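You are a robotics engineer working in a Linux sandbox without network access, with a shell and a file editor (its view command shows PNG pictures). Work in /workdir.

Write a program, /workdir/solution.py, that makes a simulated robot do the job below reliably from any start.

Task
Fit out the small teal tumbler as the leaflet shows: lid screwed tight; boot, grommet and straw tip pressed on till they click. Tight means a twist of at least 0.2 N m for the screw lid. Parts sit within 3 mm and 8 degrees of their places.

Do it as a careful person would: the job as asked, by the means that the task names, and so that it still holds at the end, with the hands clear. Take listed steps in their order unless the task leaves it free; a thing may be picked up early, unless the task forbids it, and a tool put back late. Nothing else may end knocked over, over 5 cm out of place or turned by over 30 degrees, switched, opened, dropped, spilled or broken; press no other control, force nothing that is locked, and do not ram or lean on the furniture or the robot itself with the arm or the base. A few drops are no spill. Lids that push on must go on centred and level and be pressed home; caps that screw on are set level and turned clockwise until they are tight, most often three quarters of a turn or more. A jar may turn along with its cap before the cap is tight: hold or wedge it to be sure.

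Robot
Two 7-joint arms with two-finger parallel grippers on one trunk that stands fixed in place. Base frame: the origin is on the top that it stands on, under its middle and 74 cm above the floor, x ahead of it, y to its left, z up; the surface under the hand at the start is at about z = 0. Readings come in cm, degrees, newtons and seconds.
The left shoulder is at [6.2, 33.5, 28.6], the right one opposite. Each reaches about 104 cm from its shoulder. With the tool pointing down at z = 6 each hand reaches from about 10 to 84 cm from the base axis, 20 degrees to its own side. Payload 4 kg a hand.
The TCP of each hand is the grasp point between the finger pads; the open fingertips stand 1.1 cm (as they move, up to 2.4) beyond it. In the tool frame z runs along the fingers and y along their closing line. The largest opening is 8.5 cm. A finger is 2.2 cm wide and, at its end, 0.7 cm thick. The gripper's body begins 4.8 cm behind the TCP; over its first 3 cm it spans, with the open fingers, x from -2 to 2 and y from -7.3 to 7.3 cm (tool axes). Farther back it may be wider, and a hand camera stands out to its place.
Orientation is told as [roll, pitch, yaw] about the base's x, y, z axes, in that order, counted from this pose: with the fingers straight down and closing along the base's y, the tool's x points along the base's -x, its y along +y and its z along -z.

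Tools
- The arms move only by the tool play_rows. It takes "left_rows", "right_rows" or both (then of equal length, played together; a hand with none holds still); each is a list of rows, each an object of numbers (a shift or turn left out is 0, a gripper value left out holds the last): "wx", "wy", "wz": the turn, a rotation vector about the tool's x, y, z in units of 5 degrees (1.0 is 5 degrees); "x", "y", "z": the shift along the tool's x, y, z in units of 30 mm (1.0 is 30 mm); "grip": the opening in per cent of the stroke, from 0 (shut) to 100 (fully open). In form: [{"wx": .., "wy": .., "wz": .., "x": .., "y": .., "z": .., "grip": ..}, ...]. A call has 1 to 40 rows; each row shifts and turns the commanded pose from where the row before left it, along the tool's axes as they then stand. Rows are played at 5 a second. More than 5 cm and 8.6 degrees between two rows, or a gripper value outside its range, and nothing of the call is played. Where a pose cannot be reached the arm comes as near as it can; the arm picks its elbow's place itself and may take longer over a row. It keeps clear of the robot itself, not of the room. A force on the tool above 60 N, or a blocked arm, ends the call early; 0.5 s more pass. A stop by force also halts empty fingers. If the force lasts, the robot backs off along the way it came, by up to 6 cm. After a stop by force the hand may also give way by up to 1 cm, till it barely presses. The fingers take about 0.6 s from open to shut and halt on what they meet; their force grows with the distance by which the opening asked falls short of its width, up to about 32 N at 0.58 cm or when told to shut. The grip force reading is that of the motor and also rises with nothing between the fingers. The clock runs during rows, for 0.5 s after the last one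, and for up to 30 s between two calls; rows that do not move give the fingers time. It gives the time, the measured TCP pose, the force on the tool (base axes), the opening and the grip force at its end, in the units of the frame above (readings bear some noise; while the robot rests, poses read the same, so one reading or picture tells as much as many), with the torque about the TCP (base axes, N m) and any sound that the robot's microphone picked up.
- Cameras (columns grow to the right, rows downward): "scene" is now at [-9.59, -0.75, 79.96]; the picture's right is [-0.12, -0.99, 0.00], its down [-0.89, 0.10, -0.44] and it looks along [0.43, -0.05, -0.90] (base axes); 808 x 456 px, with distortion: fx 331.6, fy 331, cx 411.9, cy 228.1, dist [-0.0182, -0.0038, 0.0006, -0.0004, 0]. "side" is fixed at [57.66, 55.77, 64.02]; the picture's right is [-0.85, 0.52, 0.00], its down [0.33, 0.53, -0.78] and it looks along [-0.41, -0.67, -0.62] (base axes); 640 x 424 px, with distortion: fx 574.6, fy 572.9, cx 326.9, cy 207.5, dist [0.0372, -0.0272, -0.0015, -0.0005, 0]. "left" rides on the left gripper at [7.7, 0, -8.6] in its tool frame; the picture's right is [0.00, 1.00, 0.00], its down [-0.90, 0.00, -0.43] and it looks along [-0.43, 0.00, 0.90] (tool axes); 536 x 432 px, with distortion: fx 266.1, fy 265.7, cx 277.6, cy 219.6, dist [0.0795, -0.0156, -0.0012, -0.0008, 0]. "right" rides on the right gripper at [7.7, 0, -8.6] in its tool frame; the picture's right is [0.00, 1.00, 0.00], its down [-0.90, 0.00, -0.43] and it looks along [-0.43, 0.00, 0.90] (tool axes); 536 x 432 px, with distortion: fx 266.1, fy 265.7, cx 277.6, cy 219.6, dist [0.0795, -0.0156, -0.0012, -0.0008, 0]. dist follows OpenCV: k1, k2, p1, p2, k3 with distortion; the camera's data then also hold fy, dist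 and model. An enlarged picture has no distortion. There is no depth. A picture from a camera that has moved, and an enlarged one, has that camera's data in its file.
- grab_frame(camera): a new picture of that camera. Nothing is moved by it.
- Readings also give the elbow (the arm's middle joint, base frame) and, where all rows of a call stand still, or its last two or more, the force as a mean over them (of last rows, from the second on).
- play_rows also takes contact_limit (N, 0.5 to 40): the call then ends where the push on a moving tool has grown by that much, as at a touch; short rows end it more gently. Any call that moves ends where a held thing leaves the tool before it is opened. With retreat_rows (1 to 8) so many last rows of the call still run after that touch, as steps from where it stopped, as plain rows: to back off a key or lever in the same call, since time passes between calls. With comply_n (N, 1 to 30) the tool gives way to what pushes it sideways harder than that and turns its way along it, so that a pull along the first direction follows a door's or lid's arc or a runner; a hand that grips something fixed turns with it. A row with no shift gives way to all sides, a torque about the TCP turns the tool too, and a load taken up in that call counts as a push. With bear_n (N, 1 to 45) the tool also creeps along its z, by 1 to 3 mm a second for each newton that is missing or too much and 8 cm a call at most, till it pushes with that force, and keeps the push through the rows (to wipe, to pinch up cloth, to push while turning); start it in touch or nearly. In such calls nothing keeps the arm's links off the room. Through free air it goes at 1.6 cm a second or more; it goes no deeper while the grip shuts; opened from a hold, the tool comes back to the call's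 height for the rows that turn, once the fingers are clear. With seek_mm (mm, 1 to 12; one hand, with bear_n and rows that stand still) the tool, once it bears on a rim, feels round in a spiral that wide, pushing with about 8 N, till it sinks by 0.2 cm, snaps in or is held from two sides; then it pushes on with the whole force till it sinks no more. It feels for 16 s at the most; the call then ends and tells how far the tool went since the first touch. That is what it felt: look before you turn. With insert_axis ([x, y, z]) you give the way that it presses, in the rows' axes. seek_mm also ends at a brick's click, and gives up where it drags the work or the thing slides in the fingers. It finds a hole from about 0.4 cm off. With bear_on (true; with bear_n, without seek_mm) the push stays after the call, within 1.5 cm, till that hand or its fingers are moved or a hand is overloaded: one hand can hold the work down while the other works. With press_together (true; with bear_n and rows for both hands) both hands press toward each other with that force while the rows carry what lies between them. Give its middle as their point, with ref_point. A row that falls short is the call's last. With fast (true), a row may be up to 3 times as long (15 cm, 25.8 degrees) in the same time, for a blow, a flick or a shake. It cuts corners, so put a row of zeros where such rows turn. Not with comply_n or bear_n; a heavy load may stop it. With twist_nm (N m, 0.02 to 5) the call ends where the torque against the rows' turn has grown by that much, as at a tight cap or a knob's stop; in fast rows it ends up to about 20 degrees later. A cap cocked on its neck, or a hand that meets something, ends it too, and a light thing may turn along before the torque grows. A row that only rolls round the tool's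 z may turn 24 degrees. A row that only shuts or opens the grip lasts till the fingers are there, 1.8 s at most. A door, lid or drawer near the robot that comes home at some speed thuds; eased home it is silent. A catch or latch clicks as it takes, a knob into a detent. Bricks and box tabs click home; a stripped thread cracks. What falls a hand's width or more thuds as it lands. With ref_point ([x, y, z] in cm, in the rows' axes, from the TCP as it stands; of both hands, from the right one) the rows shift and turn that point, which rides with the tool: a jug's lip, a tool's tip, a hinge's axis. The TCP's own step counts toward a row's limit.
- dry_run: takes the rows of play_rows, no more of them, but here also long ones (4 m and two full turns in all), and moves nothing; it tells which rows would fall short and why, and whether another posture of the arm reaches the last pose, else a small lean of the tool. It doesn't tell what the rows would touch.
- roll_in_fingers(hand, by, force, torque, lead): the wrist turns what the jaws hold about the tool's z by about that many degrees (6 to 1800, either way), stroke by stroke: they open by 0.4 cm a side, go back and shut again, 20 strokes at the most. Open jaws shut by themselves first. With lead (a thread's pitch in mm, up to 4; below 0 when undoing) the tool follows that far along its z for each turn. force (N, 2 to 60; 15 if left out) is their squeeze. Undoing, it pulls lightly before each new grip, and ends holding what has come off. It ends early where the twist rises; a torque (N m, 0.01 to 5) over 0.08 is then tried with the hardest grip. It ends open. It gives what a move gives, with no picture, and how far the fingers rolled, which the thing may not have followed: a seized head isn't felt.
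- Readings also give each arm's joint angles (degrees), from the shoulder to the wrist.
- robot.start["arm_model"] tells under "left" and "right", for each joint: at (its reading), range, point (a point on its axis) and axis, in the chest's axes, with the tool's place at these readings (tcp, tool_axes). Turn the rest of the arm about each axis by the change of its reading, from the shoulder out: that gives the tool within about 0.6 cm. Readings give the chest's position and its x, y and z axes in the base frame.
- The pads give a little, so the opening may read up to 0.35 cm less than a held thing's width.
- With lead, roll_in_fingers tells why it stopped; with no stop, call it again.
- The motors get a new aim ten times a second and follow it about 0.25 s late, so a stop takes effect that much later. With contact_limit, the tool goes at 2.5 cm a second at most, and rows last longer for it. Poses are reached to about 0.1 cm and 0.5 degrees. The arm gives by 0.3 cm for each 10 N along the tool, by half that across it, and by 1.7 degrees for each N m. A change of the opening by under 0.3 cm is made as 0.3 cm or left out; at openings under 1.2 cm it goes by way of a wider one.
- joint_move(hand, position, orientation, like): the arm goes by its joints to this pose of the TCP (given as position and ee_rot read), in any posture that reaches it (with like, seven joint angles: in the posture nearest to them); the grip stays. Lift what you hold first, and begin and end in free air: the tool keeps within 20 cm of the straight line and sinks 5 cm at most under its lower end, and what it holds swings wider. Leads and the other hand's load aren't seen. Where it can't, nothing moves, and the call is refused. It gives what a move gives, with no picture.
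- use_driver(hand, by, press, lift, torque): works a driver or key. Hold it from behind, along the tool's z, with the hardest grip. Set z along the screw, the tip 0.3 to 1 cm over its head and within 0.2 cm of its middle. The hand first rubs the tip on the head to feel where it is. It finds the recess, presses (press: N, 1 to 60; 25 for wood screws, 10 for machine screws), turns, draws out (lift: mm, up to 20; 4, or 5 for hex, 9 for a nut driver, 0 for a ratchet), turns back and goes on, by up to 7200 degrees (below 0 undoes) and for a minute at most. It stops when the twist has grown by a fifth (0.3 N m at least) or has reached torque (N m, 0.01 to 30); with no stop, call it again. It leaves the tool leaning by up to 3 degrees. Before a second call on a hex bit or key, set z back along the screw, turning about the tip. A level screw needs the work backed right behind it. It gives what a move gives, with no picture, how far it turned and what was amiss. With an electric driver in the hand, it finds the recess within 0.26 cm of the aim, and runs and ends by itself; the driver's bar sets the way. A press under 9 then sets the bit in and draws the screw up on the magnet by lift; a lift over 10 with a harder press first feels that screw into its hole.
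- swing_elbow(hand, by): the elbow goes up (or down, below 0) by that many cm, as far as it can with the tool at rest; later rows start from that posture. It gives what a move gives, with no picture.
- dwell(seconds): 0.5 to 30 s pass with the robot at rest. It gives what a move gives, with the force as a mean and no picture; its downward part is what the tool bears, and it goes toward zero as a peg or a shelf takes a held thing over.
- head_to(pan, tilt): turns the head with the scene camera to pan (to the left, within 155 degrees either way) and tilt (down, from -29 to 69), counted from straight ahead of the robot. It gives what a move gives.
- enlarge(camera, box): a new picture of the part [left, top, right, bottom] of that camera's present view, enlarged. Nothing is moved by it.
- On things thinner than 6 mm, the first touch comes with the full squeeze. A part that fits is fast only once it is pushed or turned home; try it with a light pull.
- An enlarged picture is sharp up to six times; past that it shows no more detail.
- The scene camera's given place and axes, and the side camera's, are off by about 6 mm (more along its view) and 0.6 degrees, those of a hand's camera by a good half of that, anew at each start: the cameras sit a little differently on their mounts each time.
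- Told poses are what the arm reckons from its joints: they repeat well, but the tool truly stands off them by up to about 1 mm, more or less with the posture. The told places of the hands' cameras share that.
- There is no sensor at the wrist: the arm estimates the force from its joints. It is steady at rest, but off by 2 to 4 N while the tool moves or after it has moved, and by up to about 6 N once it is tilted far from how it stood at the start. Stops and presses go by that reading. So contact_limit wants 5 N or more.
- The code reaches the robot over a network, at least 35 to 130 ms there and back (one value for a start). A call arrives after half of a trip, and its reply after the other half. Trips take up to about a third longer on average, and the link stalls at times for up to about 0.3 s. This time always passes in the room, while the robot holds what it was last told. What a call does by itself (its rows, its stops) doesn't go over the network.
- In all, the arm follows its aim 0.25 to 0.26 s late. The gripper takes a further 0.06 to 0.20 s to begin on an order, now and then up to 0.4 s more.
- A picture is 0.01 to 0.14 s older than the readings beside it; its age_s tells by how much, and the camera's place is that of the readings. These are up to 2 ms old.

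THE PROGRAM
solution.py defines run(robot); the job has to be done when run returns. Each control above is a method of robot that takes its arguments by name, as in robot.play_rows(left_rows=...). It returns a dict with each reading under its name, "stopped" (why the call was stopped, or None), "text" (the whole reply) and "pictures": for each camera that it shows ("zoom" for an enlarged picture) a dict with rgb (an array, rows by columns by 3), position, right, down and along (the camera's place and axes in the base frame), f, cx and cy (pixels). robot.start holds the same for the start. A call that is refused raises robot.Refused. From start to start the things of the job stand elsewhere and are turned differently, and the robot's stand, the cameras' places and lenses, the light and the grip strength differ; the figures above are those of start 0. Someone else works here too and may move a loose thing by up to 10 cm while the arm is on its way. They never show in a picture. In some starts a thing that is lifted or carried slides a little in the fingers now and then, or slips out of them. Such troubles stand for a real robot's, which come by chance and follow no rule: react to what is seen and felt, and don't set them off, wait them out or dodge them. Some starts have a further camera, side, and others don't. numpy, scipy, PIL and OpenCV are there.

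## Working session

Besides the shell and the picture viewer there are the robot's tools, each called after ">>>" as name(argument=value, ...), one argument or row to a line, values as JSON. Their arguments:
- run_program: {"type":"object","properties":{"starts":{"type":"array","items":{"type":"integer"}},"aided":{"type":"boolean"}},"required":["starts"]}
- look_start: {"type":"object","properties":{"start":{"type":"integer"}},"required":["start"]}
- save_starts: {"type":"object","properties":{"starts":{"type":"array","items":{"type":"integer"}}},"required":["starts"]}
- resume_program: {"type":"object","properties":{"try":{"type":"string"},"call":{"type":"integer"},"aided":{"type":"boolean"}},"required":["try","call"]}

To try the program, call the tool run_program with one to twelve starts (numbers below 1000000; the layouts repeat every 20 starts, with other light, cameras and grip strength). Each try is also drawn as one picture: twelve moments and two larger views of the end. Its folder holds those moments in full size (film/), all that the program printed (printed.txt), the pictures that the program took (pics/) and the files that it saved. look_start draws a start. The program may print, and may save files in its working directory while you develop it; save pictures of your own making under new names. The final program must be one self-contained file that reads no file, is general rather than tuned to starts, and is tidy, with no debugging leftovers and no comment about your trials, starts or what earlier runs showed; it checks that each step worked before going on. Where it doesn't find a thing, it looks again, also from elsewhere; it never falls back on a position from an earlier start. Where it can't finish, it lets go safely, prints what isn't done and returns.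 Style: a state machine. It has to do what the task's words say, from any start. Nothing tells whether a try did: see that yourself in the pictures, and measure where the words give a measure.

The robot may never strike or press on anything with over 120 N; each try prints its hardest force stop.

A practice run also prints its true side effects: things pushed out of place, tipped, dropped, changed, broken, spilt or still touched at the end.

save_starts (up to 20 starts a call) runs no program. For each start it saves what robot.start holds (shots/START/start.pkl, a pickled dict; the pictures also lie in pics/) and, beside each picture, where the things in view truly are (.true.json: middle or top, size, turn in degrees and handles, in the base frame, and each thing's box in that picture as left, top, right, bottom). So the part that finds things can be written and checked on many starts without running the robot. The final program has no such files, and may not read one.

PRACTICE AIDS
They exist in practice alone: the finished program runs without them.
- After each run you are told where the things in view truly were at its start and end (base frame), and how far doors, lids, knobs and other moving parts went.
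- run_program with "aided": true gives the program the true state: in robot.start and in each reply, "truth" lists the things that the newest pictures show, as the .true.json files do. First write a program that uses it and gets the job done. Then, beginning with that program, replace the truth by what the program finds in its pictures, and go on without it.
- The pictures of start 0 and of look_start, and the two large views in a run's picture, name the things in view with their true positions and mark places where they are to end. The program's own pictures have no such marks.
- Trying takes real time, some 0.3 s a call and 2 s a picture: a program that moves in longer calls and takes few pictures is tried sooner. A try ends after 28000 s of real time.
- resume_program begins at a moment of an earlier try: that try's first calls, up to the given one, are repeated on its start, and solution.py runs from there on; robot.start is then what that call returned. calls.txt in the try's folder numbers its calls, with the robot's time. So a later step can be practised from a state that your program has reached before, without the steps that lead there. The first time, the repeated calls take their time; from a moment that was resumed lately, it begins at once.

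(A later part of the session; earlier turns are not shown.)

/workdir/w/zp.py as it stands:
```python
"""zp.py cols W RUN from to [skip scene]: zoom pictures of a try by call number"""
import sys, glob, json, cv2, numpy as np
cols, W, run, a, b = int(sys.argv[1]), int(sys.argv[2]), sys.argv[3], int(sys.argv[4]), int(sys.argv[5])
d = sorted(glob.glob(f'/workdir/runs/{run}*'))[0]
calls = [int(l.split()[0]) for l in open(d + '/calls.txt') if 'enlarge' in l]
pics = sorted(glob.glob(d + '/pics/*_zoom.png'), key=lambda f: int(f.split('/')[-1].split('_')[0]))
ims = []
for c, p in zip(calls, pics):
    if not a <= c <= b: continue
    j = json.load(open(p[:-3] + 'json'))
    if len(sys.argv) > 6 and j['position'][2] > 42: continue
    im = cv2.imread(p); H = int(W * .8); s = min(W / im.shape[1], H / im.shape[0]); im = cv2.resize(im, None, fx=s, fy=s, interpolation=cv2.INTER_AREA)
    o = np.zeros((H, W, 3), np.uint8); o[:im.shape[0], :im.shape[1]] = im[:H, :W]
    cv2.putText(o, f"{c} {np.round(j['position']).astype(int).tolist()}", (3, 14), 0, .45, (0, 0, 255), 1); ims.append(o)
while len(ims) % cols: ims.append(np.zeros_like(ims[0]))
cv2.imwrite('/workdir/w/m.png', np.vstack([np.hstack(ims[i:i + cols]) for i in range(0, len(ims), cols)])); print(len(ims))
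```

```bash
cd /workdir && w/lg.sh 076_start784 353 385 v | grep -v "fit settled\|survey 0" | cut -c1-200 | head -60; w/lg.sh 076_start784 266 274 vj | cut -c1-200; python3 w/zp.py 4 320 076_start784 264 385 s; grep -n "BOARD_TOP\b" src/42_things.py | head -3
```

```text
  353 enlarge scene [391,157,682,321]
== inspect grommet [353]
  360 l grip8.5 t=599.2 p=[24.79,-19.65,14.31] r=[0.2,0.0,-90.1] F=[1.0,0.1,-0.7] w=8.51 T[25.7,-19.9,0.8]/0 T[24.2,-11.0,6.8]/0
  361 enlarge left [154,81,399,279]
     fit look_for:grommet score 0.71 shown 1.00 step [0.71 0.21 -0.73] [0.03 0.02 -0.]
     look_for 0.69 grommet at [25.62 -19.74 0.87] err [-0.08 0.16 0.07] tilt 0.0/0
  362 enlarge left [241,153,330,225]
     fit look_for:grommet score 0.86 shown 1.00 step [0.01 0. 0.01] [0.09 -0.17 0.]
     look_for 0.77 grommet at [25.63 -19.74 0.88] err [-0.07 0.16 0.08] tilt 0.2/0
   after inspect cpu 4.3: grommet at [25.64 -19.78 0.77] err [-0.06 0.12 -0.03] tilt 0.0/0
== pick grommet [362]
  363 l grip3.3 t=605.1 p=[24.79,-19.65,14.3] r=[0.2,0.0,-90.1] F=[1.1,0.2,-0.7] w=3.31 T[25.7,-19.9,0.8]/0 T[24.2,-11.0,6.8]/0
  365 enlarge left [188,176,366,319]
     fit pick:grommet score 0.79 shown 0.97 step [-0.03 -0.13 0.] [0. -0. -0.]
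  366 l n2 t=607.9 p=[25.64,-20.62,5.51] r=[-0.2,14.7,-89.6] F=[0.7,-0.3,0.5] w=3.27 T[25.7,-19.9,0.8]/0 T[24.2,-11.0,6.8]/0
  367 l n6 t=609.7 p=[25.63,-20.06,3.48] r=[-0.2,14.9,-89.6] F=[0.4,-0.5,0.9] w=3.27 T[25.7,-19.9,0.8]/0 T[24.2,-11.0,6.8]/0 {c 7}
  368 l grip0.0 t=610.6 p=[25.62,-20.06,3.46] r=[-0.2,14.9,-89.6] F=[0.5,-0.1,-0.3] w=1.44 T[25.7,-19.9,0.8]/2 T[24.2,-11.0,6.8]/0
  369 l n10 t=613.2 p=[25.55,-18.57,7.49] r=[-0.2,14.9,-89.6] F=[0.9,0.7,-1.0] w=1.44 T[25.6,-18.4,4.8]/2 T[24.2,-11.0,6.8]/0 {c 15}
   after pick cpu 0.8: grommet at [25.52 -18.42 4.78] err [-0.08 -0.02 -0.02] tilt 0.0/2
== line_up grommet [369]
  372 l n2 t=619.2 p=[24.22,-11.47,21.77] r=[-0.2,14.8,-120.1] F=[2.3,0.4,-0.5] w=1.44 T[24.3,-11.3,19.1]/2 T[24.2,-11.0,6.8]/0
  373 enlarge left [206,194,347,308]
     fit see_hold score 0.67 shown 0.88 step [-0.03 -0.08 0.] [-2.25 0.08 1.02]
     fit see_hold score 0.74 shown 0.88 step [-0.19 -0.07 0.24] [-1.53 1.12 1.86]
     fit see_hold score 0.72 shown 0.88 step [-0.19 -0.07 0.24] [-2.7 1.21 2.61]
     fit cup_shift score 0.65 shown 0.58 step [-0.09 0.34 0.01] [0. -0. 0.]
     held grommet at [24.21 -11.33 19.05] err [-0.09 -0.03 -0.05] tilt 1.9/2 | top lid at [24.13 -10.95 12.85] err [-0.07 0.05 0.05] tilt 0.0/0
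  374 l n3 t=620.6 p=[24.22,-11.15,18.48] r=[-2.0,14.9,-119.3] F=[0.8,0.5,-1.2] w=2.05 T[24.3,-11.0,15.8]/0 T[24.2,-11.0,6.8]/0
  375 enlarge left [210,199,346,309]
     fit see_hold score 0.69 shown 0.92 step [0.01 0.03 0.01] [-0.36 -0.01 -0.15]
     fit see_hold score 0.73 shown 0.92 step [-0.03 0.03 0.06] [-0.29 -0.18 -0.1]
     fit see_hold score 0.72 shown 0.92 step [-0.03 0.04 0.06] [-0.8 -0.15 1.36]
     fit cup_shift score 0.62 shown 0.46 step [-0. 0.01 0.] [0.01 -0. 0.]
     held grommet at [24.17 -10.97 15.76] err [-0.13 0.03 -0.04] tilt 0.6/0 | top lid at [24.12 -10.93 12.85] err [-0.08 0.07 0.05] tilt 0.0/0
   after line_up cpu 0.9: grommet at [24.17 -10.97 15.76] err [-0.13 0.03 -0.04] tilt 0.6/0
== insert grommet [375]
  376 l n2 t=621.9 p=[24.2,-11.15,18.21] r=[-2.8,15.0,-119.5] F=[0.1,0.1,-0.1] w=2.17 T[24.2,-11.0,15.5]/1 T[24.2,-11.0,6.8]/0
  377 l n2 t=622.8 p=[24.2,-11.12,17.97] r=[-2.7,14.9,-119.5] F=[1.7,0.2,0.6] w=2.17 T[24.2,-10.9,15.3]/1 T[24.2,-11.0,6.8]/0
  378 l n2 t=623.8 p=[24.17,-11.13,17.67] r=[-2.8,15.0,-119.5] F=[0.2,0.6,0.0] w=2.17 T[24.2,-10.9,15.0]/1 T[24.2,-11.0,6.8]/0
  379 l n9 t=626.0 p=[24.19,-11.14,16.76] r=[-2.7,15.0,-119.5] F=[1.1,1.6,1.0] w=2.17 T[24.2,-11.0,14.1]/1 T[24.2,-11.0,6.8]/0 {c 6.0} STOP9
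  380 l n4 t=627.4 p=[24.2,-11.19,16.76] r=[-2.7,15.0,-119.5] F=[0.3,1.3,0.1] w=2.17 T[24.2,-11.0,14.1]/1 T[24.2,-11.0,6.8]/0 {c 6.0} STOP4
  381 l n2 t=628.3 p=[24.19,-11.21,16.75] r=[-2.7,14.9,-119.5] F=[0.2,1.5,1.6] w=2.17 T[24.2,-11.0,14.1]/1 T[24.2,-11.0,6.8]/0
  382 l n2 t=629.2 p=[24.2,-11.24,16.74] r=[-2.7,15.0,-119.5] F=[-0.2,1.6,3.9] w=2.17 T[24.2,-11.1,14.1]/1 T[24.2,-11.0,6.8]/0
  383 l n2 t=630.2 p=[24.2,-11.24,16.73] r=[-2.6,14.9,-119.4] F=[-0.4,1.7,7.0] w=2.17 T[24.2,-11.1,14.0]/0 T[24.2,-11.0,6.8]/0
  384 l n2 t=631.2 p=[24.19,-11.27,16.72] r=[-2.5,14.9,-119.4] F=[-0.2,1.9,8.8] w=2.17 T[24.2,-11.1,14.0]/0 T[24.2,-11.0,6.7]/0
  385 l n2 t=632.1 p=[24.2,-11.28,16.72] r=[-2.5,14.9,-119.4] F=[-0.1,2.0,10.3] w=2.17 T[24.2,-11.1,14.0]/0 T[24.2,-11.0,6.7]/0
  266 enlarge left [224,157,318,233]
     fit look_for:grommet score 0.89 shown 0.90 step [0. -0.02 0.07] [-0.04 0.01 0.01]
     look_for 0.83 grommet at [25.69 -20.16 0.79] err [-0.01 -0.26 -0.01] tilt 0.0/0
     fit settled:grommet score 0.28 shown 1.00 step [0.11 -0.06 -0.] [-0. -0. -0.]
     fit settled:grommet score 0.89 shown 0.90 step [0. 0. 0.] [-0. 0. 0.]
   after inspect cpu 5.3: grommet at [25.69 -20.15 0.77] err [-0.01 -0.25 -0.03] tilt 0.0/0
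== pick grommet [266]
  267 l grip3.3 t=431.6 p=[25.25,-19.61,10.89] r=[-0.1,0.0,89.9] F=[0.6,0.9,0.9] w=3.23 T[25.7,-19.9,0.8]/0 T[24.2,-11.0,6.8]/0
  268 l joint t=433.4 p=[25.72,-20.84,5.59] r=[0.0,-15.1,89.9] F=[0.7,0.6,0.2] w=3.23 T[25.7,-19.9,0.8]/0 T[24.2,-11.0,6.8]/0
  269 enlarge left [188,160,366,303]
     fit pick:grommet score 0.82 shown 0.76 step [0. -0.01 -0.] [-0. -0. -0.]
  270 l n2 t=434.6 p=[25.7,-20.84,5.57] r=[0.0,-15.1,89.8] F=[0.9,0.6,0.4] w=3.23 T[25.7,-19.9,0.8]/0 T[24.2,-11.0,6.8]/0
  271 l n6 t=436.3 p=[25.71,-20.52,4.33] r=[-0.4,-14.8,90.0] F=[0.7,1.3,0.0] w=3.27 T[25.7,-19.9,0.8]/0 T[24.2,-11.0,6.8]/0 {c 7} STOP6
   after pick cpu 0.8: grommet at [25.69 -20.16 0.77] err [-0.01 -0.26 -0.03] tilt 0.0/0
!! grommet: the left hand fell short: STOP6
== recover grommet [271]
  272 l grip5.1 t=437.3 p=[25.71,-20.51,4.31] r=[-0.4,-14.9,90.0] F=[0.8,1.3,-1.1] w=5.05 T[25.7,-19.9,0.8]/0 T[24.2,-11.0,6.8]/0
  273 r grip8.5 t=438.0 p=[33.99,-44.95,46.99] r=[0.1,0.1,180.0] F=[0.4,1.4,-0.2] w=8.51 T[25.7,-19.9,0.8]/0 T[24.2,-11.0,6.8]/0
  274 l n6 t=439.8 p=[25.67,-21.18,6.72] r=[-0.4,-14.8,90.0] F=[-0.6,0.7,-1.3] w=5.09 T[25.7,-19.9,0.8]/0 T[24.2,-11.0,6.8]/0 {c 12.0}
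== survey grommet [274]
16
3:BOARD_TOP = 1.8
187:    boards = [Thing('board', 'dark', [Block(width / 2, 11., BOARD_TOP / 2).moved(shift(z=BOARD_TOP / 2))],
188:                    [Solid(shift(z=BOARD_TOP / 2), (width / 2, 11., BOARD_TOP / 2))], period=180)
```

View /workdir/w/m.png

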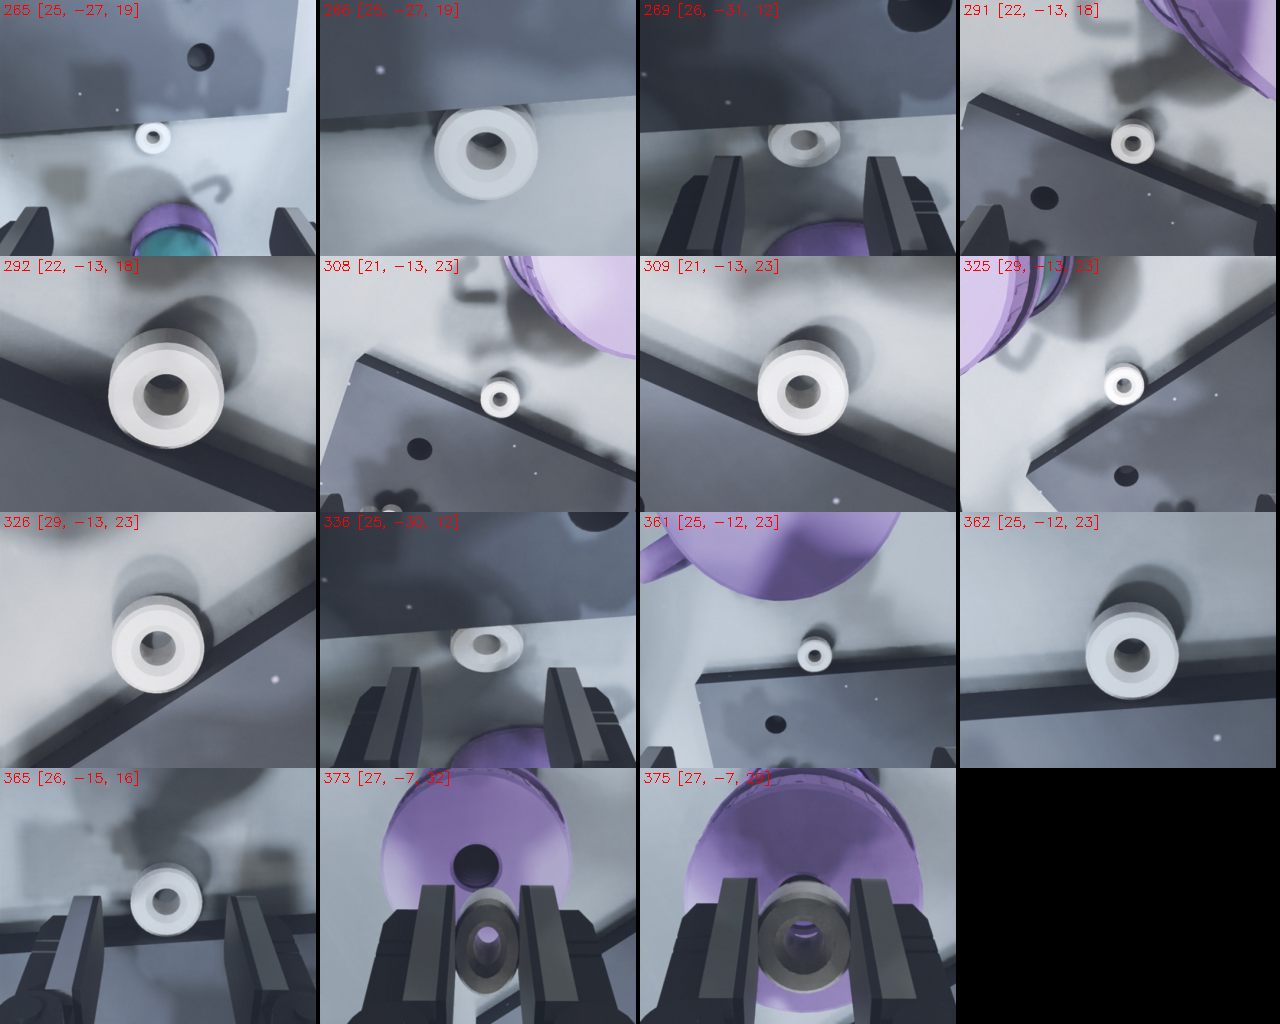

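```bash
cd /workdir && cat src/42_things.py; cat w/vw.py | head -40
```

```text
# --------------------------------------------------------------------------- the things of the job

BOARD_TOP = 1.8


class Thing:
    """Something to look for, in a frame whose z points up when it stands as it should.

    colour is that of the first body. rests lists the ways it may lie, as (tilt, roll). It looks the
    same after a turn of period degrees about z; None means that it is round."""

    def __init__(self, name, colour, bodies, solids, rests=((0, 0),), period=None, stand=None):
        self.name, self.colour, self.bodies, self.shell = name, colour, bodies, solids
        self.rests, self.period = rests, period
        self.stand = stand              # its height when it sits in its holder on a board
        self.hull = np.concatenate([body.outline(eye, 0.3)[:, :3] for body in bodies for eye in 99 * np.eye(3)])
        self.centre = (self.hull.min(0) + self.hull.max(0)) / 2
        self.radius = norm(self.hull - self.centre, axis=1).max()
        self.skin = bodies[0].skin(self.radius / 12 if colour == 'dark' else min(self.radius / 6, 0.4))
        self.pose = None

    def middle(self, pose=None):
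        return carry(self.pose if pose is None else pose, self.centre[None])[0]

    def heights(self, pose):
        return carry(pose, self.hull)[:, 2]

    def solids(self):
        return moved(self.shell, self.pose)

    def figure(self):
        return moved(self.bodies, self.pose)

    def attitudes(self, rests, step=14.):
        """Its orientations in those rests, turned every way about the vertical."""
        for tilt, roll in rests:
            sweep = 360 * abs(np.sin(np.radians(tilt))) if self.period is None else 360
            span = self.period if self.period and tilt % 180 == 0 else 360
            for heading in np.linspace(0, span, max(1, round(sweep * span / 360 / step)), endpoint=False):
                yield turn('z', heading) @ turn('y', tilt) @ turn('z', roll)


def figures(things):
    return [body for thing in things for body in thing.figure()]


class Grasp:
    """Ways to take a part across its axis.

    The fingertips go reach cm past the axis point at the given height, or past a point that lies ahead
    of it along the pads, or aside from it along the closing line. The tool comes down the axis, or leans
    by one of the tilts about its closing line. With the tilts among fits, it can put the part in its place.
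    From a grasp that flattens the part, the other hand cannot take it over."""

    def __init__(self, width, height, reach, tilts, fits=(), spins=range(0, 360, 15), ahead=0., aside=0.,
                 margin=1.6, cost=0., flattens=False):
        self.width, self.opening = width, min(width + margin, STROKE)
        self.by_wall, self.flattens = aside > 0, flattens
        choices = spins, sorted({sign * tilt for tilt in tilts for sign in (1, -1)}), sorted({-ahead, 0., ahead})
        spin_angle, tilt, ahead = (values.ravel() for values in np.meshgrid(*choices))
        self.tools = (turn('z', spin_angle) @ shift(0, aside, height) @ turn('y', tilt) @ HANG
                      @ shift(ahead, 0, reach - fingertip(width)))
        self.fits = np.isin(np.abs(tilt), fits)
        self.costs = cost + self.fits * (tilt / 25) ** 2 + 3 * np.abs(ahead)


class Part(Thing):
    """A thing that goes onto the tumbler, with its origin at the height seat."""

    def __init__(self, *description, seat, grasps, click=None, slant=0., reversible=False, soft=False, **more):
        super().__init__(*description, **more)
        self.seat, self.grasps = seat, grasps
        self.click = click              # for a push fit: the radius at which to press on its top
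        self.slant = slant              # at which it is hooked over the neck
        self.reversible = reversible    # may it go on either way up?
        self.soft = soft                # does it squash in the grip ...
        self.delicate = soft and click is None      # ... and can it do without a hard one?
        self.top = self.hull[:, 2].max()
        self.flip = shift(z=self.top) @ turn('x', 180)
        self.foot = np.zeros(3)         # the point of the table under its lower end, when last known
        self.fitted = False
        self.troubles = 0
        self.balls = np.concatenate([cover(solid) for solid in self.shell])

    def mark(self, pose):
        self.foot = pose[:3, 3] * (1, 1, 0)

    def core(self, pose):
        """The middle of its main body."""
        return (pose @ self.shell[0].pose)[:3, 3]

    def ways_up(self):
        """The changes of its frame that leave it looking the same and fit to go on."""
        return [np.eye(4)] + [self.flip] * self.reversible

    def in_holder(self):
        level = self.stand and abs(self.pose[2, 2]) > 0.98
        return bool(level) and abs(self.middle()[2] - self.centre[2] - self.stand) < 0.4


def cover(solid):
    """Balls that roughly fill a cylinder."""
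    radius, half = solid.half
    size = min(radius, half)
    ring = spin(np.tile([radius - size, 0.], (10, 1)), np.arange(10) * np.pi / 5)[:10 if radius > half else 1]
    levels = np.linspace(size - half, half - size, int((half - size) / size * 1.5) + 1 + (half > size))
    centres = carry(solid.pose, np.concatenate([ring + level * UP for level in levels]))
    return np.column_stack([centres, np.full(len(centres), size)])


def lying(*tilts):
    return [(tilt, 0) for tilt in tilts]


def make_parts():
    """The parts in the leaflet's order."""
    across_ring = (-30, -15, 0, 15, 30, 150, 165, 180, 195, 210)
    across_petals = range(0, 360, 60)
    flange = functools.partial(Grasp, 2.1, flattens=True)
    petal = Lathe((0, .09), (.47, .09), (.62, .24), (.62, .86), (.47, 1.01), (0, 1.01))
    petals = [petal.moved(turn('z', angle) @ shift(1.32)) for angle in across_petals]
    hub = Lathe((.57, 0), (.84, 0), (.9, .06), (.9, 1.04), (.84, 1.1), (.57, 1.1), (.45, .98), (.45, .12))
    return [
        Part('boot', 'purple',
             [Lathe((0, 0), (3.15, 0), (3.27, .12), (3.27, 2.55), (3.07, 2.55), (2.95, 2.43), (2.95, .4), (0, .4))],
             [rod(3.25, 0, 2.6)], rests=lying(0, 180, 25, 90), seat=0., soft=True,
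             grasps=[Grasp(6.4, 1.5, .6, (0, 20, 180), fits=(0, 20)), Grasp(6.4, 1.3, .6, (90,), cost=1)]),
        Part('tumbler', 'teal',
             [Lathe((0, 0), (2.7, 0), (2.9, .2), (2.9, 10.6), (0, 10.6)),
              Lathe((2.25, 10.6), (2.56, 10.6), (2.56, 12.58), (2.44, 12.7), (2.25, 12.7))],
             [rod(2.88, 0, 10.7), rod(2.58, 10.7, 12.7)], rests=lying(90, 0, 180), seat=.4, click=2.2,
             grasps=[Grasp(5.15, 11.7, .8, (0,), fits=(0,), margin=2.2), Grasp(5.7, 1.2, .8, (180,), margin=2.)]
             + [Grasp(5.7, height, reach, (70, 90, 110), cost=abs(height - 6) / 2 + (1 - reach))
                for height in (3, 4.5, 6, 7.5) for reach in (1., .5)]),
        Part('handle', 'purple',
             [Lathe((2.74, 0), (3.12, 0), (3.12, .68), (2.64, .68), (2.64, .1))]
             + tube(.39, (3.1, 0, .34), (4.8, 0, .34), (5.47, 0, -.3), (5.47, 0, -4.15), (4.69, 0, -5.75)),
             [rod(3.12, 0, .65), rod(.4, -5.9, .7, 5.4), rod(.7, -.05, .7, 4.1)],
             rests=[(180, 0), (-37, 0), (90, 60), (90, -60)], period=360, stand=8.6, seat=11.1, slant=8.,
             grasps=[Grasp(6.2, .33, .65, (0, 20, 40, 160, 180), fits=(0, 20), spins=across_ring, margin=1.5),
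                     Grasp(6.2, .33, .15, range(0, 181, 15), margin=1.3, cost=1),
                     Grasp(.7, .33, .15, (0, 20, 40, 140, 160, 180), aside=2.8, cost=4)]),
        Part('seal', 'white',
             [Lathe((1.79, 0), (2., 0), (2.15, .15), (2.15, .62), (2.59, .62), (2.59, .85), (1.79, .85))],
             [rod(2.58, 0, .85)], rests=lying(0, 180, 25, 155), stand=2.52, seat=12.5,
             grasps=[Grasp(1.1, .6, .22, (0, 15, 30), fits=(0, 15), aside=2., margin=1.4),
                     Grasp(1.1, .45, .25, (150, 165, 180), aside=2., margin=1.4)]),
        Part('lid', 'purple',
             [Lathe((2.62, 0), (2.98, 0), (2.98, 1.78), (2.86, 1.9), (.81, 1.9), (.71, 1.8), (.71, 1.5), (2.62, 1.5))],
             [rod(2.95, 0, 1.9)], rests=lying(0, 30, 180, 150, 90), seat=11.9,
             grasps=[Grasp(5.85, 1.1, .5, (0, 15, 30, 60, 90, 120, 150, 180), fits=(0, 15, 30)),
                     Grasp(5.85, 1.3, .2, (0, 15, 30), fits=(0, 15, 30), cost=1)]),
        Part('grommet', 'white',
             [Lathe((.43, 0), (.54, 0), (.64, .1), (.64, .61), (1.1, .61), (1.1, 1.43), (1., 1.53), (.63, 1.53),
                    (.43, 1.33))],
             [rod(1.08, .6, 1.53), rod(.63, 0, .6)], rests=lying(0, 51, 180, 90, 130), stand=1.2, seat=13.2,
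             click=.85, soft=True,
             grasps=[flange(1.1, .35, (0, 15), fits=(0, 15), ahead=.45, margin=1.4),
                     flange(1.1, .1, (0, 15, 30), fits=(0, 15, 30), ahead=.45, margin=1.2, cost=2.5),
                     Grasp(1.25, .3, .25, (150, 165, 180), ahead=.4, margin=1.4),
                     flange(1.05, .35, range(45, 181, 15), ahead=.55, margin=1.2, cost=1)]),
        Part('straw', 'pink',
             [Lathe((.29, 0), (.33, 0), (.4, .07), (.4, 17.73), (.33, 17.8), (.29, 17.8))],
             [rod(.4, 0, 17.8)], rests=lying(90, 78), stand=.2, seat=1.2,
             grasps=[Grasp(.8, 16.3, .9, (0,), fits=(0,), margin=1.8), Grasp(.8, 1.5, .9, (180,), margin=1.8)]
             + [Grasp(.8, height, .25, (70, 90, 110), cost=abs(height - 11) / 6)
                for height in (1.3, 3, 5, 8, 11, 13, 16.5)]),
        Part('daisy', 'white',
             petals + [hub],
             [rod(1.85, 0, 1.1)], rests=[(0, 0), (25, 0), (25, 30), (50, 30), (90, 30)], period=60, stand=2.6,
             seat=14.7, reversible=True, soft=True,
             grasps=[Grasp(3.5, .55, .6, (0, 20), fits=(0, 20), spins=across_petals),
                     Grasp(3.5, .55, .35, (0, 20, 45, 90), fits=(0, 20), spins=across_petals, cost=.7),
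                     Grasp(3.5, .55, .2, (20, 35, 50), fits=(20, 35), spins=across_petals, ahead=.6, cost=2)]),
        Part('tip', 'yellow',
             [Lathe((.42, 0), (.65, 0), (.65, 1.), (.52, 2.62), (.27, 2.62), (.27, 1.), (.42, 1.))],
             [rod(.65, 0, 2.62)], rests=lying(0, 90, 180), stand=2.6, seat=18., click=0., soft=True,
             grasps=[Grasp(1.27, 1.3, .5, (0, 20), fits=(0, 20)),
                     Grasp(1.2, 1.8, .25, (0,), fits=(0,), cost=1),
                     Grasp(1.3, .1, .45, (90,)), Grasp(1.3, .5, .3, (120, 135, 160, 180)),
                     Grasp(1.25, 1.2, .3, range(45, 136, 15), ahead=.6, margin=1.2, cost=2)]),
    ]


def make_fixtures():
    """The things that stay where they are: two boards, the handle's post and the leaflet."""
    boards = [Thing('board', 'dark', [Block(width / 2, 11., BOARD_TOP / 2).moved(shift(z=BOARD_TOP / 2))],
                    [Solid(shift(z=BOARD_TOP / 2), (width / 2, 11., BOARD_TOP / 2))], period=180)
              for width in (19., 18.)]
    post = Thing('post', 'wood', [drum(2.9, 0, 6.8), drum(2.3, 6.8, 7.3)], [rod(2.9, 0, 7.3)])
    sheet = turn('y', 32.) @ shift(z=15.5)
    leaflet = Thing('leaflet', 'white', [Block(14.85, 21., .1).moved(sheet @ shift(z=.8) @ turn('y', -90))],
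                    [Solid(sheet @ shift(5.), (5., 21., 15.5))], period=360)
    return boards, post, leaflet


import glob,pickle,sys,os,json,cv2,numpy as np
for _f in sorted(glob.glob('/workdir/src/[0-6]*.py')): exec(compile(open(_f).read(),_f,'exec'))
np.set_printoptions(precision=2,suppress=True,linewidth=200)
NAME=dict(boot='silicone boot',tumbler='small teal tumbler',handle='ring handle',seal='seal ring',lid='screw lid',grommet='straw grommet',straw='drinking straw',daisy='daisy topper',tip='straw tip')
def rundir(r): return sorted(glob.glob(f'/workdir/runs/{r}*'))[0]
def load(r,n):
    d=rundir(r); ids=sorted(int(x[-8:-4]) for x in glob.glob(d+'/view_*.pkl'))
    pics=sorted(glob.glob(d+'/pics/*_zoom.png'),key=lambda s:int(os.path.basename(s).split('_')[0]))
    D=pickle.load(open(f'{d}/view_{n:04d}.pkl','rb')); rgb=cv2.imread(pics[ids.index(n)-len(ids)])[...,::-1]
    scr=[b for p,o,h in D['tools'].values() for b in moved(finger_blocks(o),p)] if D['camera'][2,3]<70 else []
    v=View(dict(rgb=rgb,f=D['f'],cx=D['middle'][0],cy=D['middle'][1]),D['camera'],D['cast'],scr); v.im=rgb[...,::-1].copy(); v.k=0
    room=Room()
    for i,t in enumerate(room.fixtures+room.parts): t.pose=D['poses'][t.name+str(i)*(t.name=='board')]
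    for p in room.parts: p.fitted=p.name in D.get('fitted',())
    return v,room,D
def draw(v,bodies,screens=()):
    P,px,_,w=v.outline(bodies,5/v.scale(bodies[0].pose[:3,3])); s=v.shows(P,list(screens))
    for q in px[s]: cv2.circle(v.im,(int(round(q[0])),int(round(q[1]))),1,((0,0,255),(0,255,0),(255,80,0),(0,220,255))[v.k%4],-1)
    v.k+=1
def show(vs,cols=3,W=480):
    ims=[getattr(v,'im',v) for v in vs]; ims=[cv2.resize(i,(W,int(i.shape[0]*W/i.shape[1])),interpolation=cv2.INTER_AREA) for i in ims]
    H=max(i.shape[0] for i in ims); ims=[np.pad(i,((0,H-i.shape[0]),(0,0),(0,0))) for i in ims]
    while len(ims)%cols: ims.append(ims[0]*0)
    cv2.imwrite('/workdir/w/m.png',np.vstack([np.hstack(ims[k:k+cols]) for k in range(0,len(ims),cols)]))
def err(part,pose,D):
    t=D['truth'].get(NAME[part.name])
    return f"{part.name} err {part.middle(pose)-t['centre']} tilt {between(pose[:3,2],UP):.0f}/{t['tilt']}" if t else f'{part.name} {part.middle(pose)}'
```

```bash
cd /workdir && grep -l -i "above 60\|over 60\|60 N" runs/0[4-7]*/log.txt | head -20; grep -h -i -o "stopped in row[^;]*" runs/0[5-7]*/log.txt | sed 's/row [0-9]*/row N/; s/(left hand)\|(right hand)//' | cut -c1-100 | sort | uniq -c | sort -rn | head; cat dev/harness.py | sed -n 1,60p
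```

```text
   1320 stopped in row N : the force on the tool changed by as much as was asked
    121 stopped in row N : the torque grew by the amount asked
     17 stopped in row N : the held thing left the tool


# ======================================================================= dev harness
import time as _time, traceback as _tb, sys as _sys, pickle as _pk, zlib as _z
np.set_printoptions(precision=2, suppress=True, linewidth=220)
_LOG = open('log.txt', 'w'); _T = {}; _J = []; _N = [0]; _LAST = {}
_NAME = dict(boot='silicone boot', tumbler='small teal tumbler', handle='ring handle', seal='seal ring', lid='screw lid', grommet='straw grommet', straw='drinking straw', daisy='daisy topper', tip='straw tip')
def _log(*a): print(*a, file=_LOG, flush=True)
_print = print
def print(*a, **k):
    if k: return _print(*a, **k)
    _log('!!', *a); _print(f'[{_N[0]}]', *a)
def _tr():
    names = dict.fromkeys([_NAME[_J[0].part.name], 'small teal tumbler'])
    return ' '.join(f"T{_T[n]['centre']}/{_T[n]['tilt']}" for n in names if n in _T and _T[n]['n'] == _N[0])
_RESUME = None; _STOP = None
def _table(job): return [job, job.link, job.room, *job.arms, *job.room.fixtures, *job.room.parts]
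def _snap(job, name):
    objs = _table(job); ids = {id(o): k for k, o in enumerate(objs)}
    ids.update({id(g): ('g', i, k) for i, p in enumerate(job.room.parts) for k, g in enumerate(p.grasps)})
    class P(_pk.Pickler):
        def persistent_id(self, o):
            if isinstance(o, type) and globals().get(o.__name__) is o and o is not SimpleNamespace: return ('c', o.__name__)
            if isinstance(o, State): return ('s', o.name)
            return ids.get(id(o))
    def dyn(o):
        if isinstance(o, Thing): return {k: v for k, v in vars(o).items() if k in ('pose', 'fitted', 'foot')}
        if o is job.link: return dict(clicks=o.clicks, readings={k: v for k, v in o.readings.items() if k != 'pictures'})
        return {k: v for k, v in vars(o).items() if not (o is job.room and k in ('parts', 'named', 'boards', 'post', 'leaflet', 'fixtures'))}
    with open(f'state_{_N[0]:04d}_{name}.pkl', 'wb') as f: P(f).dump((_N[0], [dyn(o) for o in objs]))
def _restore(job, blob):
    import io; objs = _table(job)
    class U(_pk.Unpickler):
        def persistent_load(self, k):
            if isinstance(k, int): return objs[k]
            return globals()[k[1]] if k[0] == 'c' else State[k[1]] if k[0] == 's' else job.room.parts[k[1]].grasps[min(k[2], len(job.room.parts[k[1]].grasps) - 1)]
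    _N[0], ds = U(io.BytesIO(blob)).load()
    for o, d in zip(objs, ds): vars(o).update(d)
_call = Link.call
def _c(self, control, **kw):
    try: r = _call(self, control, **kw)
    except Trouble: _log('   REFUSED', control, {k: np.round(v, 1).tolist() if k in ('position', 'orientation', 'like') else v for k, v in kw.items()}, [a.joints for a in _J[0].arms]); raise
    _N[0] += 1; _LAST['r'] = r
    for t in r.get('truth') or []:
        o = _T.get(t['name'])
        if o and t['name'] in _NAME.values() and norm(np.subtract(o['centre'], t['centre'])) > 1 and _J[0].part.name not in [k for k, v in _NAME.items() if v == t['name']]:
            _log('   MOVED', t['name'], o['centre'], t['centre'], t['tilt'])
        _T[t['name']] = dict(t, n=_N[0])
    h = kw.get('hand') or ('left' if 'left_rows' in kw else 'right' if 'right_rows' in kw else None)
    ex = [l for l in r['text'].split('\n') if l and not l.startswith(('time', 'left_', 'right_', 'chest', 'head pan', 'left joints', 'right joints', 'stopped'))]
    if h:
        o = {k: v for k, v in kw.items() if 'rows' not in k and k not in ('hand', 'position', 'orientation', 'like')}
        rows = kw.get(h + '_rows'); g = f"grip{rows[0]['grip']*.085:.1f}" if rows and 'grip' in rows[0] else f'n{len(rows)}' if rows else 'joint'
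        _log(f"  {_N[0]} {h[0]} {g} t={r['time']} p={r[h+'_position']} r={r[h+'_ee_rot']} F={r[h+'_force']} Mz={r[h+'_moment'][2]} w={r[h+'_opening']} {_tr()} {o or ''} {r['stopped'] or ''}", *ex)
    else: _log(f"  {_N[0]} {control} {kw.get('camera','')} {kw.get('box','')}")
    return r
Link.call = _c
def _err(part, pose):
    t = _T.get(_NAME[part.name])
    if not t or pose is None: return f'{part.name}: ' + ('none' if pose is None else f'{part.middle(pose)} tilt {between(pose[:3,2],UP):.0f}')
```

```bash
cd /workdir && printf 'def run(robot):\n    s = robot.start\n    print(s.get("stopped"), s["left_position"], s["left_force"], s["right_position"], s["right_force"])\n' > solution.py
```

```text
(no output)
```

>>> resume_program(
  try="074_start782",
  call=400,
)

```text
start 782: the program ran to its end; ended at 662 s after 0 calls; force stops 0; side effects: kt tip is still touched; picture: runs/077_start782/film.png
truly, at the start (base frame, cm): silicone boot middle [27.3, -13.4, 1.3], turned -86.0 degrees; ring handle middle [26.4, 9.2, 5.9], turned -98.0 degrees; seal ring middle [28.3, 19.0, 2.9], turned -98.0 degrees; drinking straw middle [39.5, -34.4, 9.1], turned -87.0 degrees; daisy topper middle [28.3, -30.6, 3.2], turned -87.0 degrees; small teal tumbler middle [40.0, 1.9, 4.6], turned -100.0 degrees; screw lid middle [36.7, -21.4, 2.8], turned -123.0 degrees; straw grommet middle [27.9, -25.1, 2.0], turned -87.0 degrees; straw tip middle [28.6, -36.1, 3.9], turned -87.0 degrees; tumbler leaflet middle [59.0, -11.0, 13.3], turned -90.0 degrees; cup parts board middle [32.9, 12.0, 4.6], turned -98.0 degrees; mica tub middle [66.5, -72.0, 3.5], turned -74.0 degrees; lid parts board middle [34.2, -30.2, 1.7], turned -87.0 degrees
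truly, at the end (base frame, cm): silicone boot middle [27.7, -13.9, 1.3], turned -132.0 degrees; ring handle middle [26.3, -14.3, 8.4], turned -165.0 degrees; drinking straw middle [27.6, -13.9, 10.1], turned -47.0 degrees; daisy topper middle [27.6, -14.0, 15.4], turned -106.0 degrees; small teal tumbler middle [27.7, -13.9, 6.8], turned -67.0 degrees; screw lid middle [27.7, -13.9, 12.8], turned 88.0 degrees; straw grommet middle [27.7, -13.9, 14.1], turned -75.0 degrees; straw tip middle [28.6, -36.0, 7.9], turned -87.0 degrees; lid parts board middle [34.2, -30.2, 1.7], turned -87.0 degrees; tumbler leaflet middle [59.0, -11.0, 13.3], turned -90.0 degrees; purple t-shirt middle [15.1, -79.0, 2.8], its own corners (two of the hem, then the upper outer ends) [[13.3, -85.3, 0.2], [22.0, -82.4, 0.2], [24.7, -79.4, 0.1], [6.9, -83.4, 0.1]], the middle of its top edge [17.2, -69.0, 0.2], 20% lying open
None [33.97, 45.01, 46.99] [1.2, -0.2, 0.1] [28.72, -36.63, 9.71] [-0.6, 1.5, -1.1]
```

>>> resume_program(
  try="074_start782",
  call=401,
)

```text
start 782: the program ran to its end; ended at 664 s after 0 calls; force stops 0; side effects: kt tip is still touched; picture: runs/078_start782/film.png
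truly, at the start (base frame, cm): silicone boot middle [27.3, -13.4, 1.3], turned -86.0 degrees; ring handle middle [26.4, 9.2, 5.9], turned -98.0 degrees; seal ring middle [28.3, 19.0, 2.9], turned -98.0 degrees; drinking straw middle [39.5, -34.4, 9.1], turned -87.0 degrees; daisy topper middle [28.3, -30.6, 3.2], turned -87.0 degrees; small teal tumbler middle [40.0, 1.9, 4.6], turned -100.0 degrees; screw lid middle [36.7, -21.4, 2.8], turned -123.0 degrees; straw grommet middle [27.9, -25.1, 2.0], turned -87.0 degrees; straw tip middle [28.6, -36.1, 3.9], turned -87.0 degrees; tumbler leaflet middle [59.0, -11.0, 13.3], turned -90.0 degrees; cup parts board middle [32.9, 12.0, 4.6], turned -98.0 degrees; mica tub middle [66.5, -72.0, 3.5], turned -74.0 degrees; lid parts board middle [34.2, -30.2, 1.7], turned -87.0 degrees
truly, at the end (base frame, cm): silicone boot middle [27.7, -13.9, 1.3], turned -132.0 degrees; ring handle middle [26.3, -14.3, 8.4], turned -165.0 degrees; drinking straw middle [27.6, -13.9, 10.1], turned -47.0 degrees; daisy topper middle [27.6, -14.0, 15.4], turned -106.0 degrees; small teal tumbler middle [27.7, -13.9, 6.8], turned -67.0 degrees; screw lid middle [27.7, -13.9, 12.8], turned 88.0 degrees; straw tip middle [28.6, -36.0, 10.9], turned -87.0 degrees; lid parts board middle [34.2, -30.2, 1.7], turned -87.0 degrees; tumbler leaflet middle [59.0, -11.0, 13.3], turned -90.0 degrees
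None [33.97, 45.01, 46.99] [1.2, -0.2, 0.0] [28.67, -36.61, 12.79] [-1.2, 1.8, -0.3]
```

>>> resume_program(
  try="074_start782",
  call=500,
)

```text
start 782: the program ran to its end; ended at 815 s after 0 calls; force stops 0; side effects: none; picture: runs/079_start782/film.png
truly, at the start (base frame, cm): silicone boot middle [27.3, -13.4, 1.3], turned -86.0 degrees; ring handle middle [26.4, 9.2, 5.9], turned -98.0 degrees; seal ring middle [28.3, 19.0, 2.9], turned -98.0 degrees; drinking straw middle [39.5, -34.4, 9.1], turned -87.0 degrees; daisy topper middle [28.3, -30.6, 3.2], turned -87.0 degrees; small teal tumbler middle [40.0, 1.9, 4.6], turned -100.0 degrees; screw lid middle [36.7, -21.4, 2.8], turned -123.0 degrees; straw grommet middle [27.9, -25.1, 2.0], turned -87.0 degrees; straw tip middle [28.6, -36.1, 3.9], turned -87.0 degrees; tumbler leaflet middle [59.0, -11.0, 13.3], turned -90.0 degrees; cup parts board middle [32.9, 12.0, 4.6], turned -98.0 degrees; mica tub middle [66.5, -72.0, 3.5], turned -74.0 degrees; lid parts board middle [34.2, -30.2, 1.7], turned -87.0 degrees
truly, at the end (base frame, cm): silicone boot middle [27.6, -13.9, 1.3], turned -132.0 degrees; ring handle middle [26.3, -14.3, 8.4], turned -165.0 degrees; drinking straw middle [27.6, -13.9, 10.1], turned -47.0 degrees; daisy topper middle [27.6, -14.0, 15.4], turned -107.0 degrees; small teal tumbler middle [27.6, -13.9, 6.8], turned -67.0 degrees; screw lid middle [27.6, -13.9, 12.8], turned 88.0 degrees; straw tip middle [34.3, -14.7, 1.3], turned -56.0 degrees
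None [33.99, 44.95, 47.02] [1.7, -0.4, -0.4] [34.06, -44.9, 47.06] [0.5, 0.5, 0.3]
```

```bash
cd /workdir && cp w/final_073.py solution.py && sed -n 1,122p src/50_arm.py; sed -n 200,372p src/50_arm.py
```

```text
# --------------------------------------------------------------------------- moving

MOUNT_SLACK = np.array([.3, .3, .5, .3, .3, .3])        # how far a hand camera may sit off its told place


class Link:
    """The robot, with its newest readings."""

    def __init__(self, robot):
        self.robot = robot
        self.readings = dict(robot.start)
        self.clicks = 0

    def call(self, control, **arguments):
        try:
            reply = getattr(self.robot, control)(**arguments)
        except self.robot.Refused as refusal:
            raise Trouble(f'{control} was refused: {refusal}') from None
        self.readings.update(reply)
        self.clicks += any('heard' in line and ('snap' in line or 'click' in line)
                           for line in reply['text'].splitlines())
        return reply


class Camera:
    """One of the robot's cameras, with its colour cast and the error of its mount."""

    def __init__(self, link, name):
        self.link, self.name = link, name
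        picture = link.call('grab_frame', camera=name)['pictures'][name]
        self.focal, self.middle = picture['f'], np.array([picture['cx'], picture['cy']])
        self.size = np.array(np.shape(picture['rgb'])[1::-1]) - 1
        self.cast = colour_cast(picture['rgb'])
        self.first_place = told_camera(picture)
        self.error = np.eye(4)

    def look(self, place, points, zoom, screens=()):
        """A view that holds the points, enlarged by zoom at most, from the camera's present place."""
        local = carry(inv(place), np.asarray(points, float))
        pixels = np.clip(self.middle + self.focal * local[:, :2] / np.maximum(local[:, 2:], 1.), 0, self.size)
        low, high = pixels.min(0), pixels.max(0)
        span = self.size * np.clip(np.max((high - low) / self.size), 1 / zoom, 1)
        corner = np.clip((low + high - span) / 2, 0, self.size - span)
        box = [int(value) for value in (*corner, *corner + span)]
        picture = self.link.call('enlarge', camera=self.name, box=box)['pictures']['zoom']
        return View(picture, told_camera(picture) @ self.error, self.cast, screens)


def around(points, margin):
    """The points with a margin on every side."""
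    return (np.reshape(points, (-1, 1, 3)) + margin * np.r_[np.eye(3), -np.eye(3)]).reshape(-1, 3)


class Arm:
    """One arm: its readings, what it carries, and the moves it can make."""

    def __init__(self, link, side, room):
        self.link, self.side, self.room = link, side, room
        self.other = None
        self.aim = self.pose            # the commanded pose
        self.part = None                # what the fingers hold ...
        self.hold = None                # ... its pose in the tool frame ...
        self.grasp = None               # ... and how it was taken
        self.misses = 0                 # looks that did not show it in the fingers
        self.trail = []                 # postures that it has lately come through
        self.camera = self.mount = None
        self.chance = np.random.default_rng(1)
        self.whim = 0.                  # how much chance has a say in the choice of a posture

    def reading(self, name):
        return np.array(self.link.readings[f'{self.side}_{name}'])

    @property
    def pose(self):
        pose = shift(*self.reading('position'))
        pose[:3, :3] = Rotation.from_euler('xyz', self.reading('ee_rot'), degrees=True).as_matrix()
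        return pose @ HANG

    @property
    def joints(self):
        return wrap(self.reading('joint angles'))

    @property
    def opening(self):
        return float(self.reading('opening'))

    # ---- looking

    def calibrate(self):
        """Finds how the hand camera truly sits, from the finger pads at three openings."""
        camera = Camera(self.link, self.side)
        self.mount = inv(self.pose) @ camera.first_place
        pads = {}
        for opening in (1.5, 5., STROKE):
            edges = pad_edges(self.grip(opening)).moved(self.pose)
            corners = around(carry(edges.pose, edges.starts), 0.9)
            pads[camera.look(self.pose @ self.mount, corners, 3.)] = [edges]
        told = next(iter(pads)).camera
        fits = [Fit(pads, np.eye(4), list(pads), told, width * MOUNT_SLACK).search().polish().polish()
                for width in (1., 1.5, 2.5)]
        fit = max(fits, key=lambda fit: round(fit.score, 1))
        if fit.score < 0.5:
            raise Trouble(f'the {self.side} camera does not make out its fingers')
        camera.error = inv(told) @ inv(fit.pose) @ told
        self.camera = camera

    def fingers(self):
        return moved(finger_blocks(self.opening), self.pose)

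    def look(self, points, zoom=3.):
        return self.camera.look(self.pose @ self.mount, points, zoom, self.fingers() + self.other.fingers())

    def load(self):
        """The held part's bodies as they are now."""
        squash = np.diag([1., min(1., self.opening / self.grasp.width) if self.part.soft else 1., 1., 1.])
        return moved(self.part.bodies, self.pose @ squash @ self.hold)

    def holds(self):
        """Do the fingers feel the part between them?"""
        least = self.grasp.width * (0.5 if self.part.soft else 0.7) - 0.1
        return least < self.opening < self.grasp.width + 0.55

        """Postures that lead to the goal by the shortest way with room to spare."""
        solids = self.room.solids()
        nodes = np.concatenate([[self.joints, goal], self.waypoints(self.joints, goal)])
        gaps = self.gaps(nodes, solids)
        tips = forward(self.side, nodes)[2][:, :3, 3]
        lengths = 10 + norm(tips[:, None] - tips, axis=-1) + np.abs(nodes[:, None] - nodes).max(-1) / 4

        @functools.cache
        def spare(a, b):
            """The largest margin, growing from the gaps at both ends, that a straight way keeps."""
            way = np.linspace(nodes[a], nodes[b], int(np.abs(nodes[b] - nodes[a]).max() / 2.5) + 2)
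            from_ends = norm(forward(self.side, way)[2][:, None, :3, 3] - tips[:2], axis=-1)
            gap = self.gaps(way, solids)
            return np.maximum(gap, 20 * np.max((gap[:, None] - gaps[:2] + 0.3) / (from_ends + 1e-3), 1)).min()

        for margin in (3., 2., 1., 0.4) if gaps[1] > -1 else ():
            usable = gaps >= np.minimum(margin, gaps[:2].min() - 0.3)
            graph = lengths * usable * usable[:, None]
            for _ in range(120):
                previous = dijkstra(graph, indices=1, return_predecessors=True)[1]
                if previous[0] < 0:
                    break
                stops = [0]
                while stops[-1] != 1:
                    stops.append(previous[stops[-1]])
                blocked = [leg for leg in zip(stops, stops[1:]) if spare(*sorted(leg)) < margin]
                if not blocked:
                    return list(nodes[stops[1:]])
                for a, b in blocked:
                    graph[a, b] = graph[b, a] = 0
        raise Trouble(f'the {self.side} arm finds no free way')

    def rest_joints(self):
        tool = shift(34, 45 * SIDES[self.side], 47) @ turn('z', 180) @ HANG
        return inverse(self.side, tool, np.array(10.))

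    # ---- acting

    def travel(self, joints, pose=None):
        """Goes by the joints to a posture in free air; pose is the tool's exact pose there."""
        stops = [self.joints] + self.route(joints)
        way = [a + (b - a) * t for a, b in zip(stops, stops[1:])
               for t in np.linspace(0, 1, int(np.abs(b - a).max() / 45) + 2)[1:]]
        self.trail = (self.trail + stops[:-1])[-10:]
        for posture in way[:-1]:
            self.swing_to(posture)
        self.swing_to(way[-1], pose)

    def swing_to(self, posture, pose=None, splits=2):
        """One move by the joints, in halves if the robot finds no way for the whole."""
        goal = forward(self.side, posture)[2] if pose is None else pose
        with warnings.catch_warnings():
            warnings.simplefilter('ignore')         # at a pitch of 90 degrees any roll will do
            angles = Rotation.from_matrix((goal @ HANG)[:3, :3]).as_euler('xyz', degrees=True)
        try:
            stopped = self.link.call('joint_move', hand=self.side, position=goal[:3, 3].tolist(),
                                     orientation=angles.tolist(), like=posture.tolist())['stopped']
        except Trouble:
            if not splits:
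                raise
            self.swing_to((self.joints + posture) / 2, None, splits - 1)
            self.swing_to(posture, pose, splits - 1)
            return
        self.aim = self.pose if stopped else goal
        if stopped:
            raise Trouble(f'the {self.side} arm was stopped: {stopped}')

    def rest(self):
        if norm(self.pose[:3, 3] - forward(self.side, self.rest_joints())[2][:3, 3]) > 3:
            self.travel(self.rest_joints())

    def play(self, rows, **options):
        return self.link.call('play_rows', **{f'{self.side}_rows': rows}, **options)

    def glide(self, goal, step=2.5, angle=7., **options):
        """Moves the tool in a straight line. Returns the last reply."""
        change = inv(self.aim) @ goal
        twist = Rotation.from_matrix(change[:3, :3]).as_rotvec()
        count = int(max(norm(change[:3, 3]) / step,
                        np.degrees(norm(twist)) / angle)) + 1
        rows = []
        for k in range(count):
            along = Rotation.from_rotvec(-twist * k / count).apply(change[:3, 3]) / count / 3
            values = np.concatenate([along, np.degrees(twist) / count / 5])
            rows.append(dict(zip(('x', 'y', 'z', 'wx', 'wy', 'wz'), values.tolist())))
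        rows.append({'x': 0.})
        for first in range(0, len(rows), 40):
            reply = self.play(rows[first:first + 40], **options)
            if reply['stopped'] or 'out of reach' in reply['text']:
                self.aim = self.pose
                return reply
        self.aim = goal
        return reply

    def grip(self, opening):
        """Opens or shuts the fingers. Returns the opening that they come to."""
        self.play([{'grip': float(np.clip(opening / STROKE * 100, 0, 100))}])
        return self.opening

    def feel(self, goal, step, limit=6.):
        """Moves toward the goal till something holds the tool up twice over. Tells whether it did."""
        while True:
            before = self.pose[:3, 3]
            if not self.glide(goal, step=step, contact_limit=limit)['stopped']:
                return False
            if norm(self.pose[:3, 3] - before) < 0.12:
                return True

    def ease(self, most):
        """Pushes down in small steps, with that force at most. Tells whether the tool sinks."""
        height, limit = self.pose[2, 3], self.reading('force')[2] + most
        for _ in range(9):
            self.glide(shift(z=-0.12) @ self.aim)
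            if self.pose[2, 3] < height - 0.3:
                return True
            if self.reading('force')[2] > limit:
                break
        return False

    def move(self, goal, **options):
        """Like glide, but the goal has to be reached."""
        reply = self.glide(goal, **options)
        if norm(self.pose[:3, 3] - goal[:3, 3]) > 0.6:
            raise Trouble(f'the {self.side} hand fell short: {reply["stopped"] or "out of reach"}')

    def poise(self, goal, point):
        """Comes down on a goal so that a point of the tool is truly over its aim.

        Returns the shift by which the aims have to lie aside for that."""
        aside = np.zeros(2)
        for height in (0.5, 0.25, 0.):
            self.move(shift(*aside, height) @ goal)
            aside += 0.7 * (carry(goal, point[None]) - carry(self.pose, point[None]))[0, :2]
        return shift(*aside)

    def take(self, part, grasp, hold):
        """Shuts the fingers on a part; only lightly on one that has to stay round and gives."""
        self.part, self.grasp, self.hold, self.misses = part, grasp, hold, 0
        if not part.delicate or self.grip(grasp.width * 0.94) > grasp.width - 0.05:
            self.grip(0)
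        if not self.holds():
            self.let_go()
            raise Trouble(f'the fingers missed the {part.name}')

    def holds_well(self):
        """Is the part in the fingers, as far as the camera and their opening tell, fit to be put on?"""
        return self.misses < 2 and not (self.part.delicate and self.opening < self.grasp.width - 0.5)

    def let_go(self, force=8.):
        """Opens the fingers. A pad that may be wedged in a ring slides down its wall first, with that force at most."""
        if self.grasp.by_wall:
            self.grip(self.opening + 0.5)
            free = self.pose[2, 3] - 0.42
            for _ in range(7):
                if self.pose[2, 3] > free and self.reading('force')[2] < force:
                    self.glide(shift(z=-0.25) @ self.aim)
        self.part = None
        self.grip(self.grasp.opening)

    def back_off(self, distance):
        """Draws the hand back along its fingers."""
        self.glide(self.aim @ shift(z=-distance), step=1.5)

    def retreat(self):
        """Draws the hand, with what it holds, into free air."""
        for _ in range(8):
            balls = place_balls(self.pose, self.tool_balls())
            if min(gap_to_solids(balls, self.room.solids()), gap_to_balls(balls, self.other.body_balls())) > 1.5:
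                return
            way = UP if self.part else -self.pose[:3, 2]
            self.feel(shift(*2.5 * way) @ self.pose, 0.5, 12.)
```

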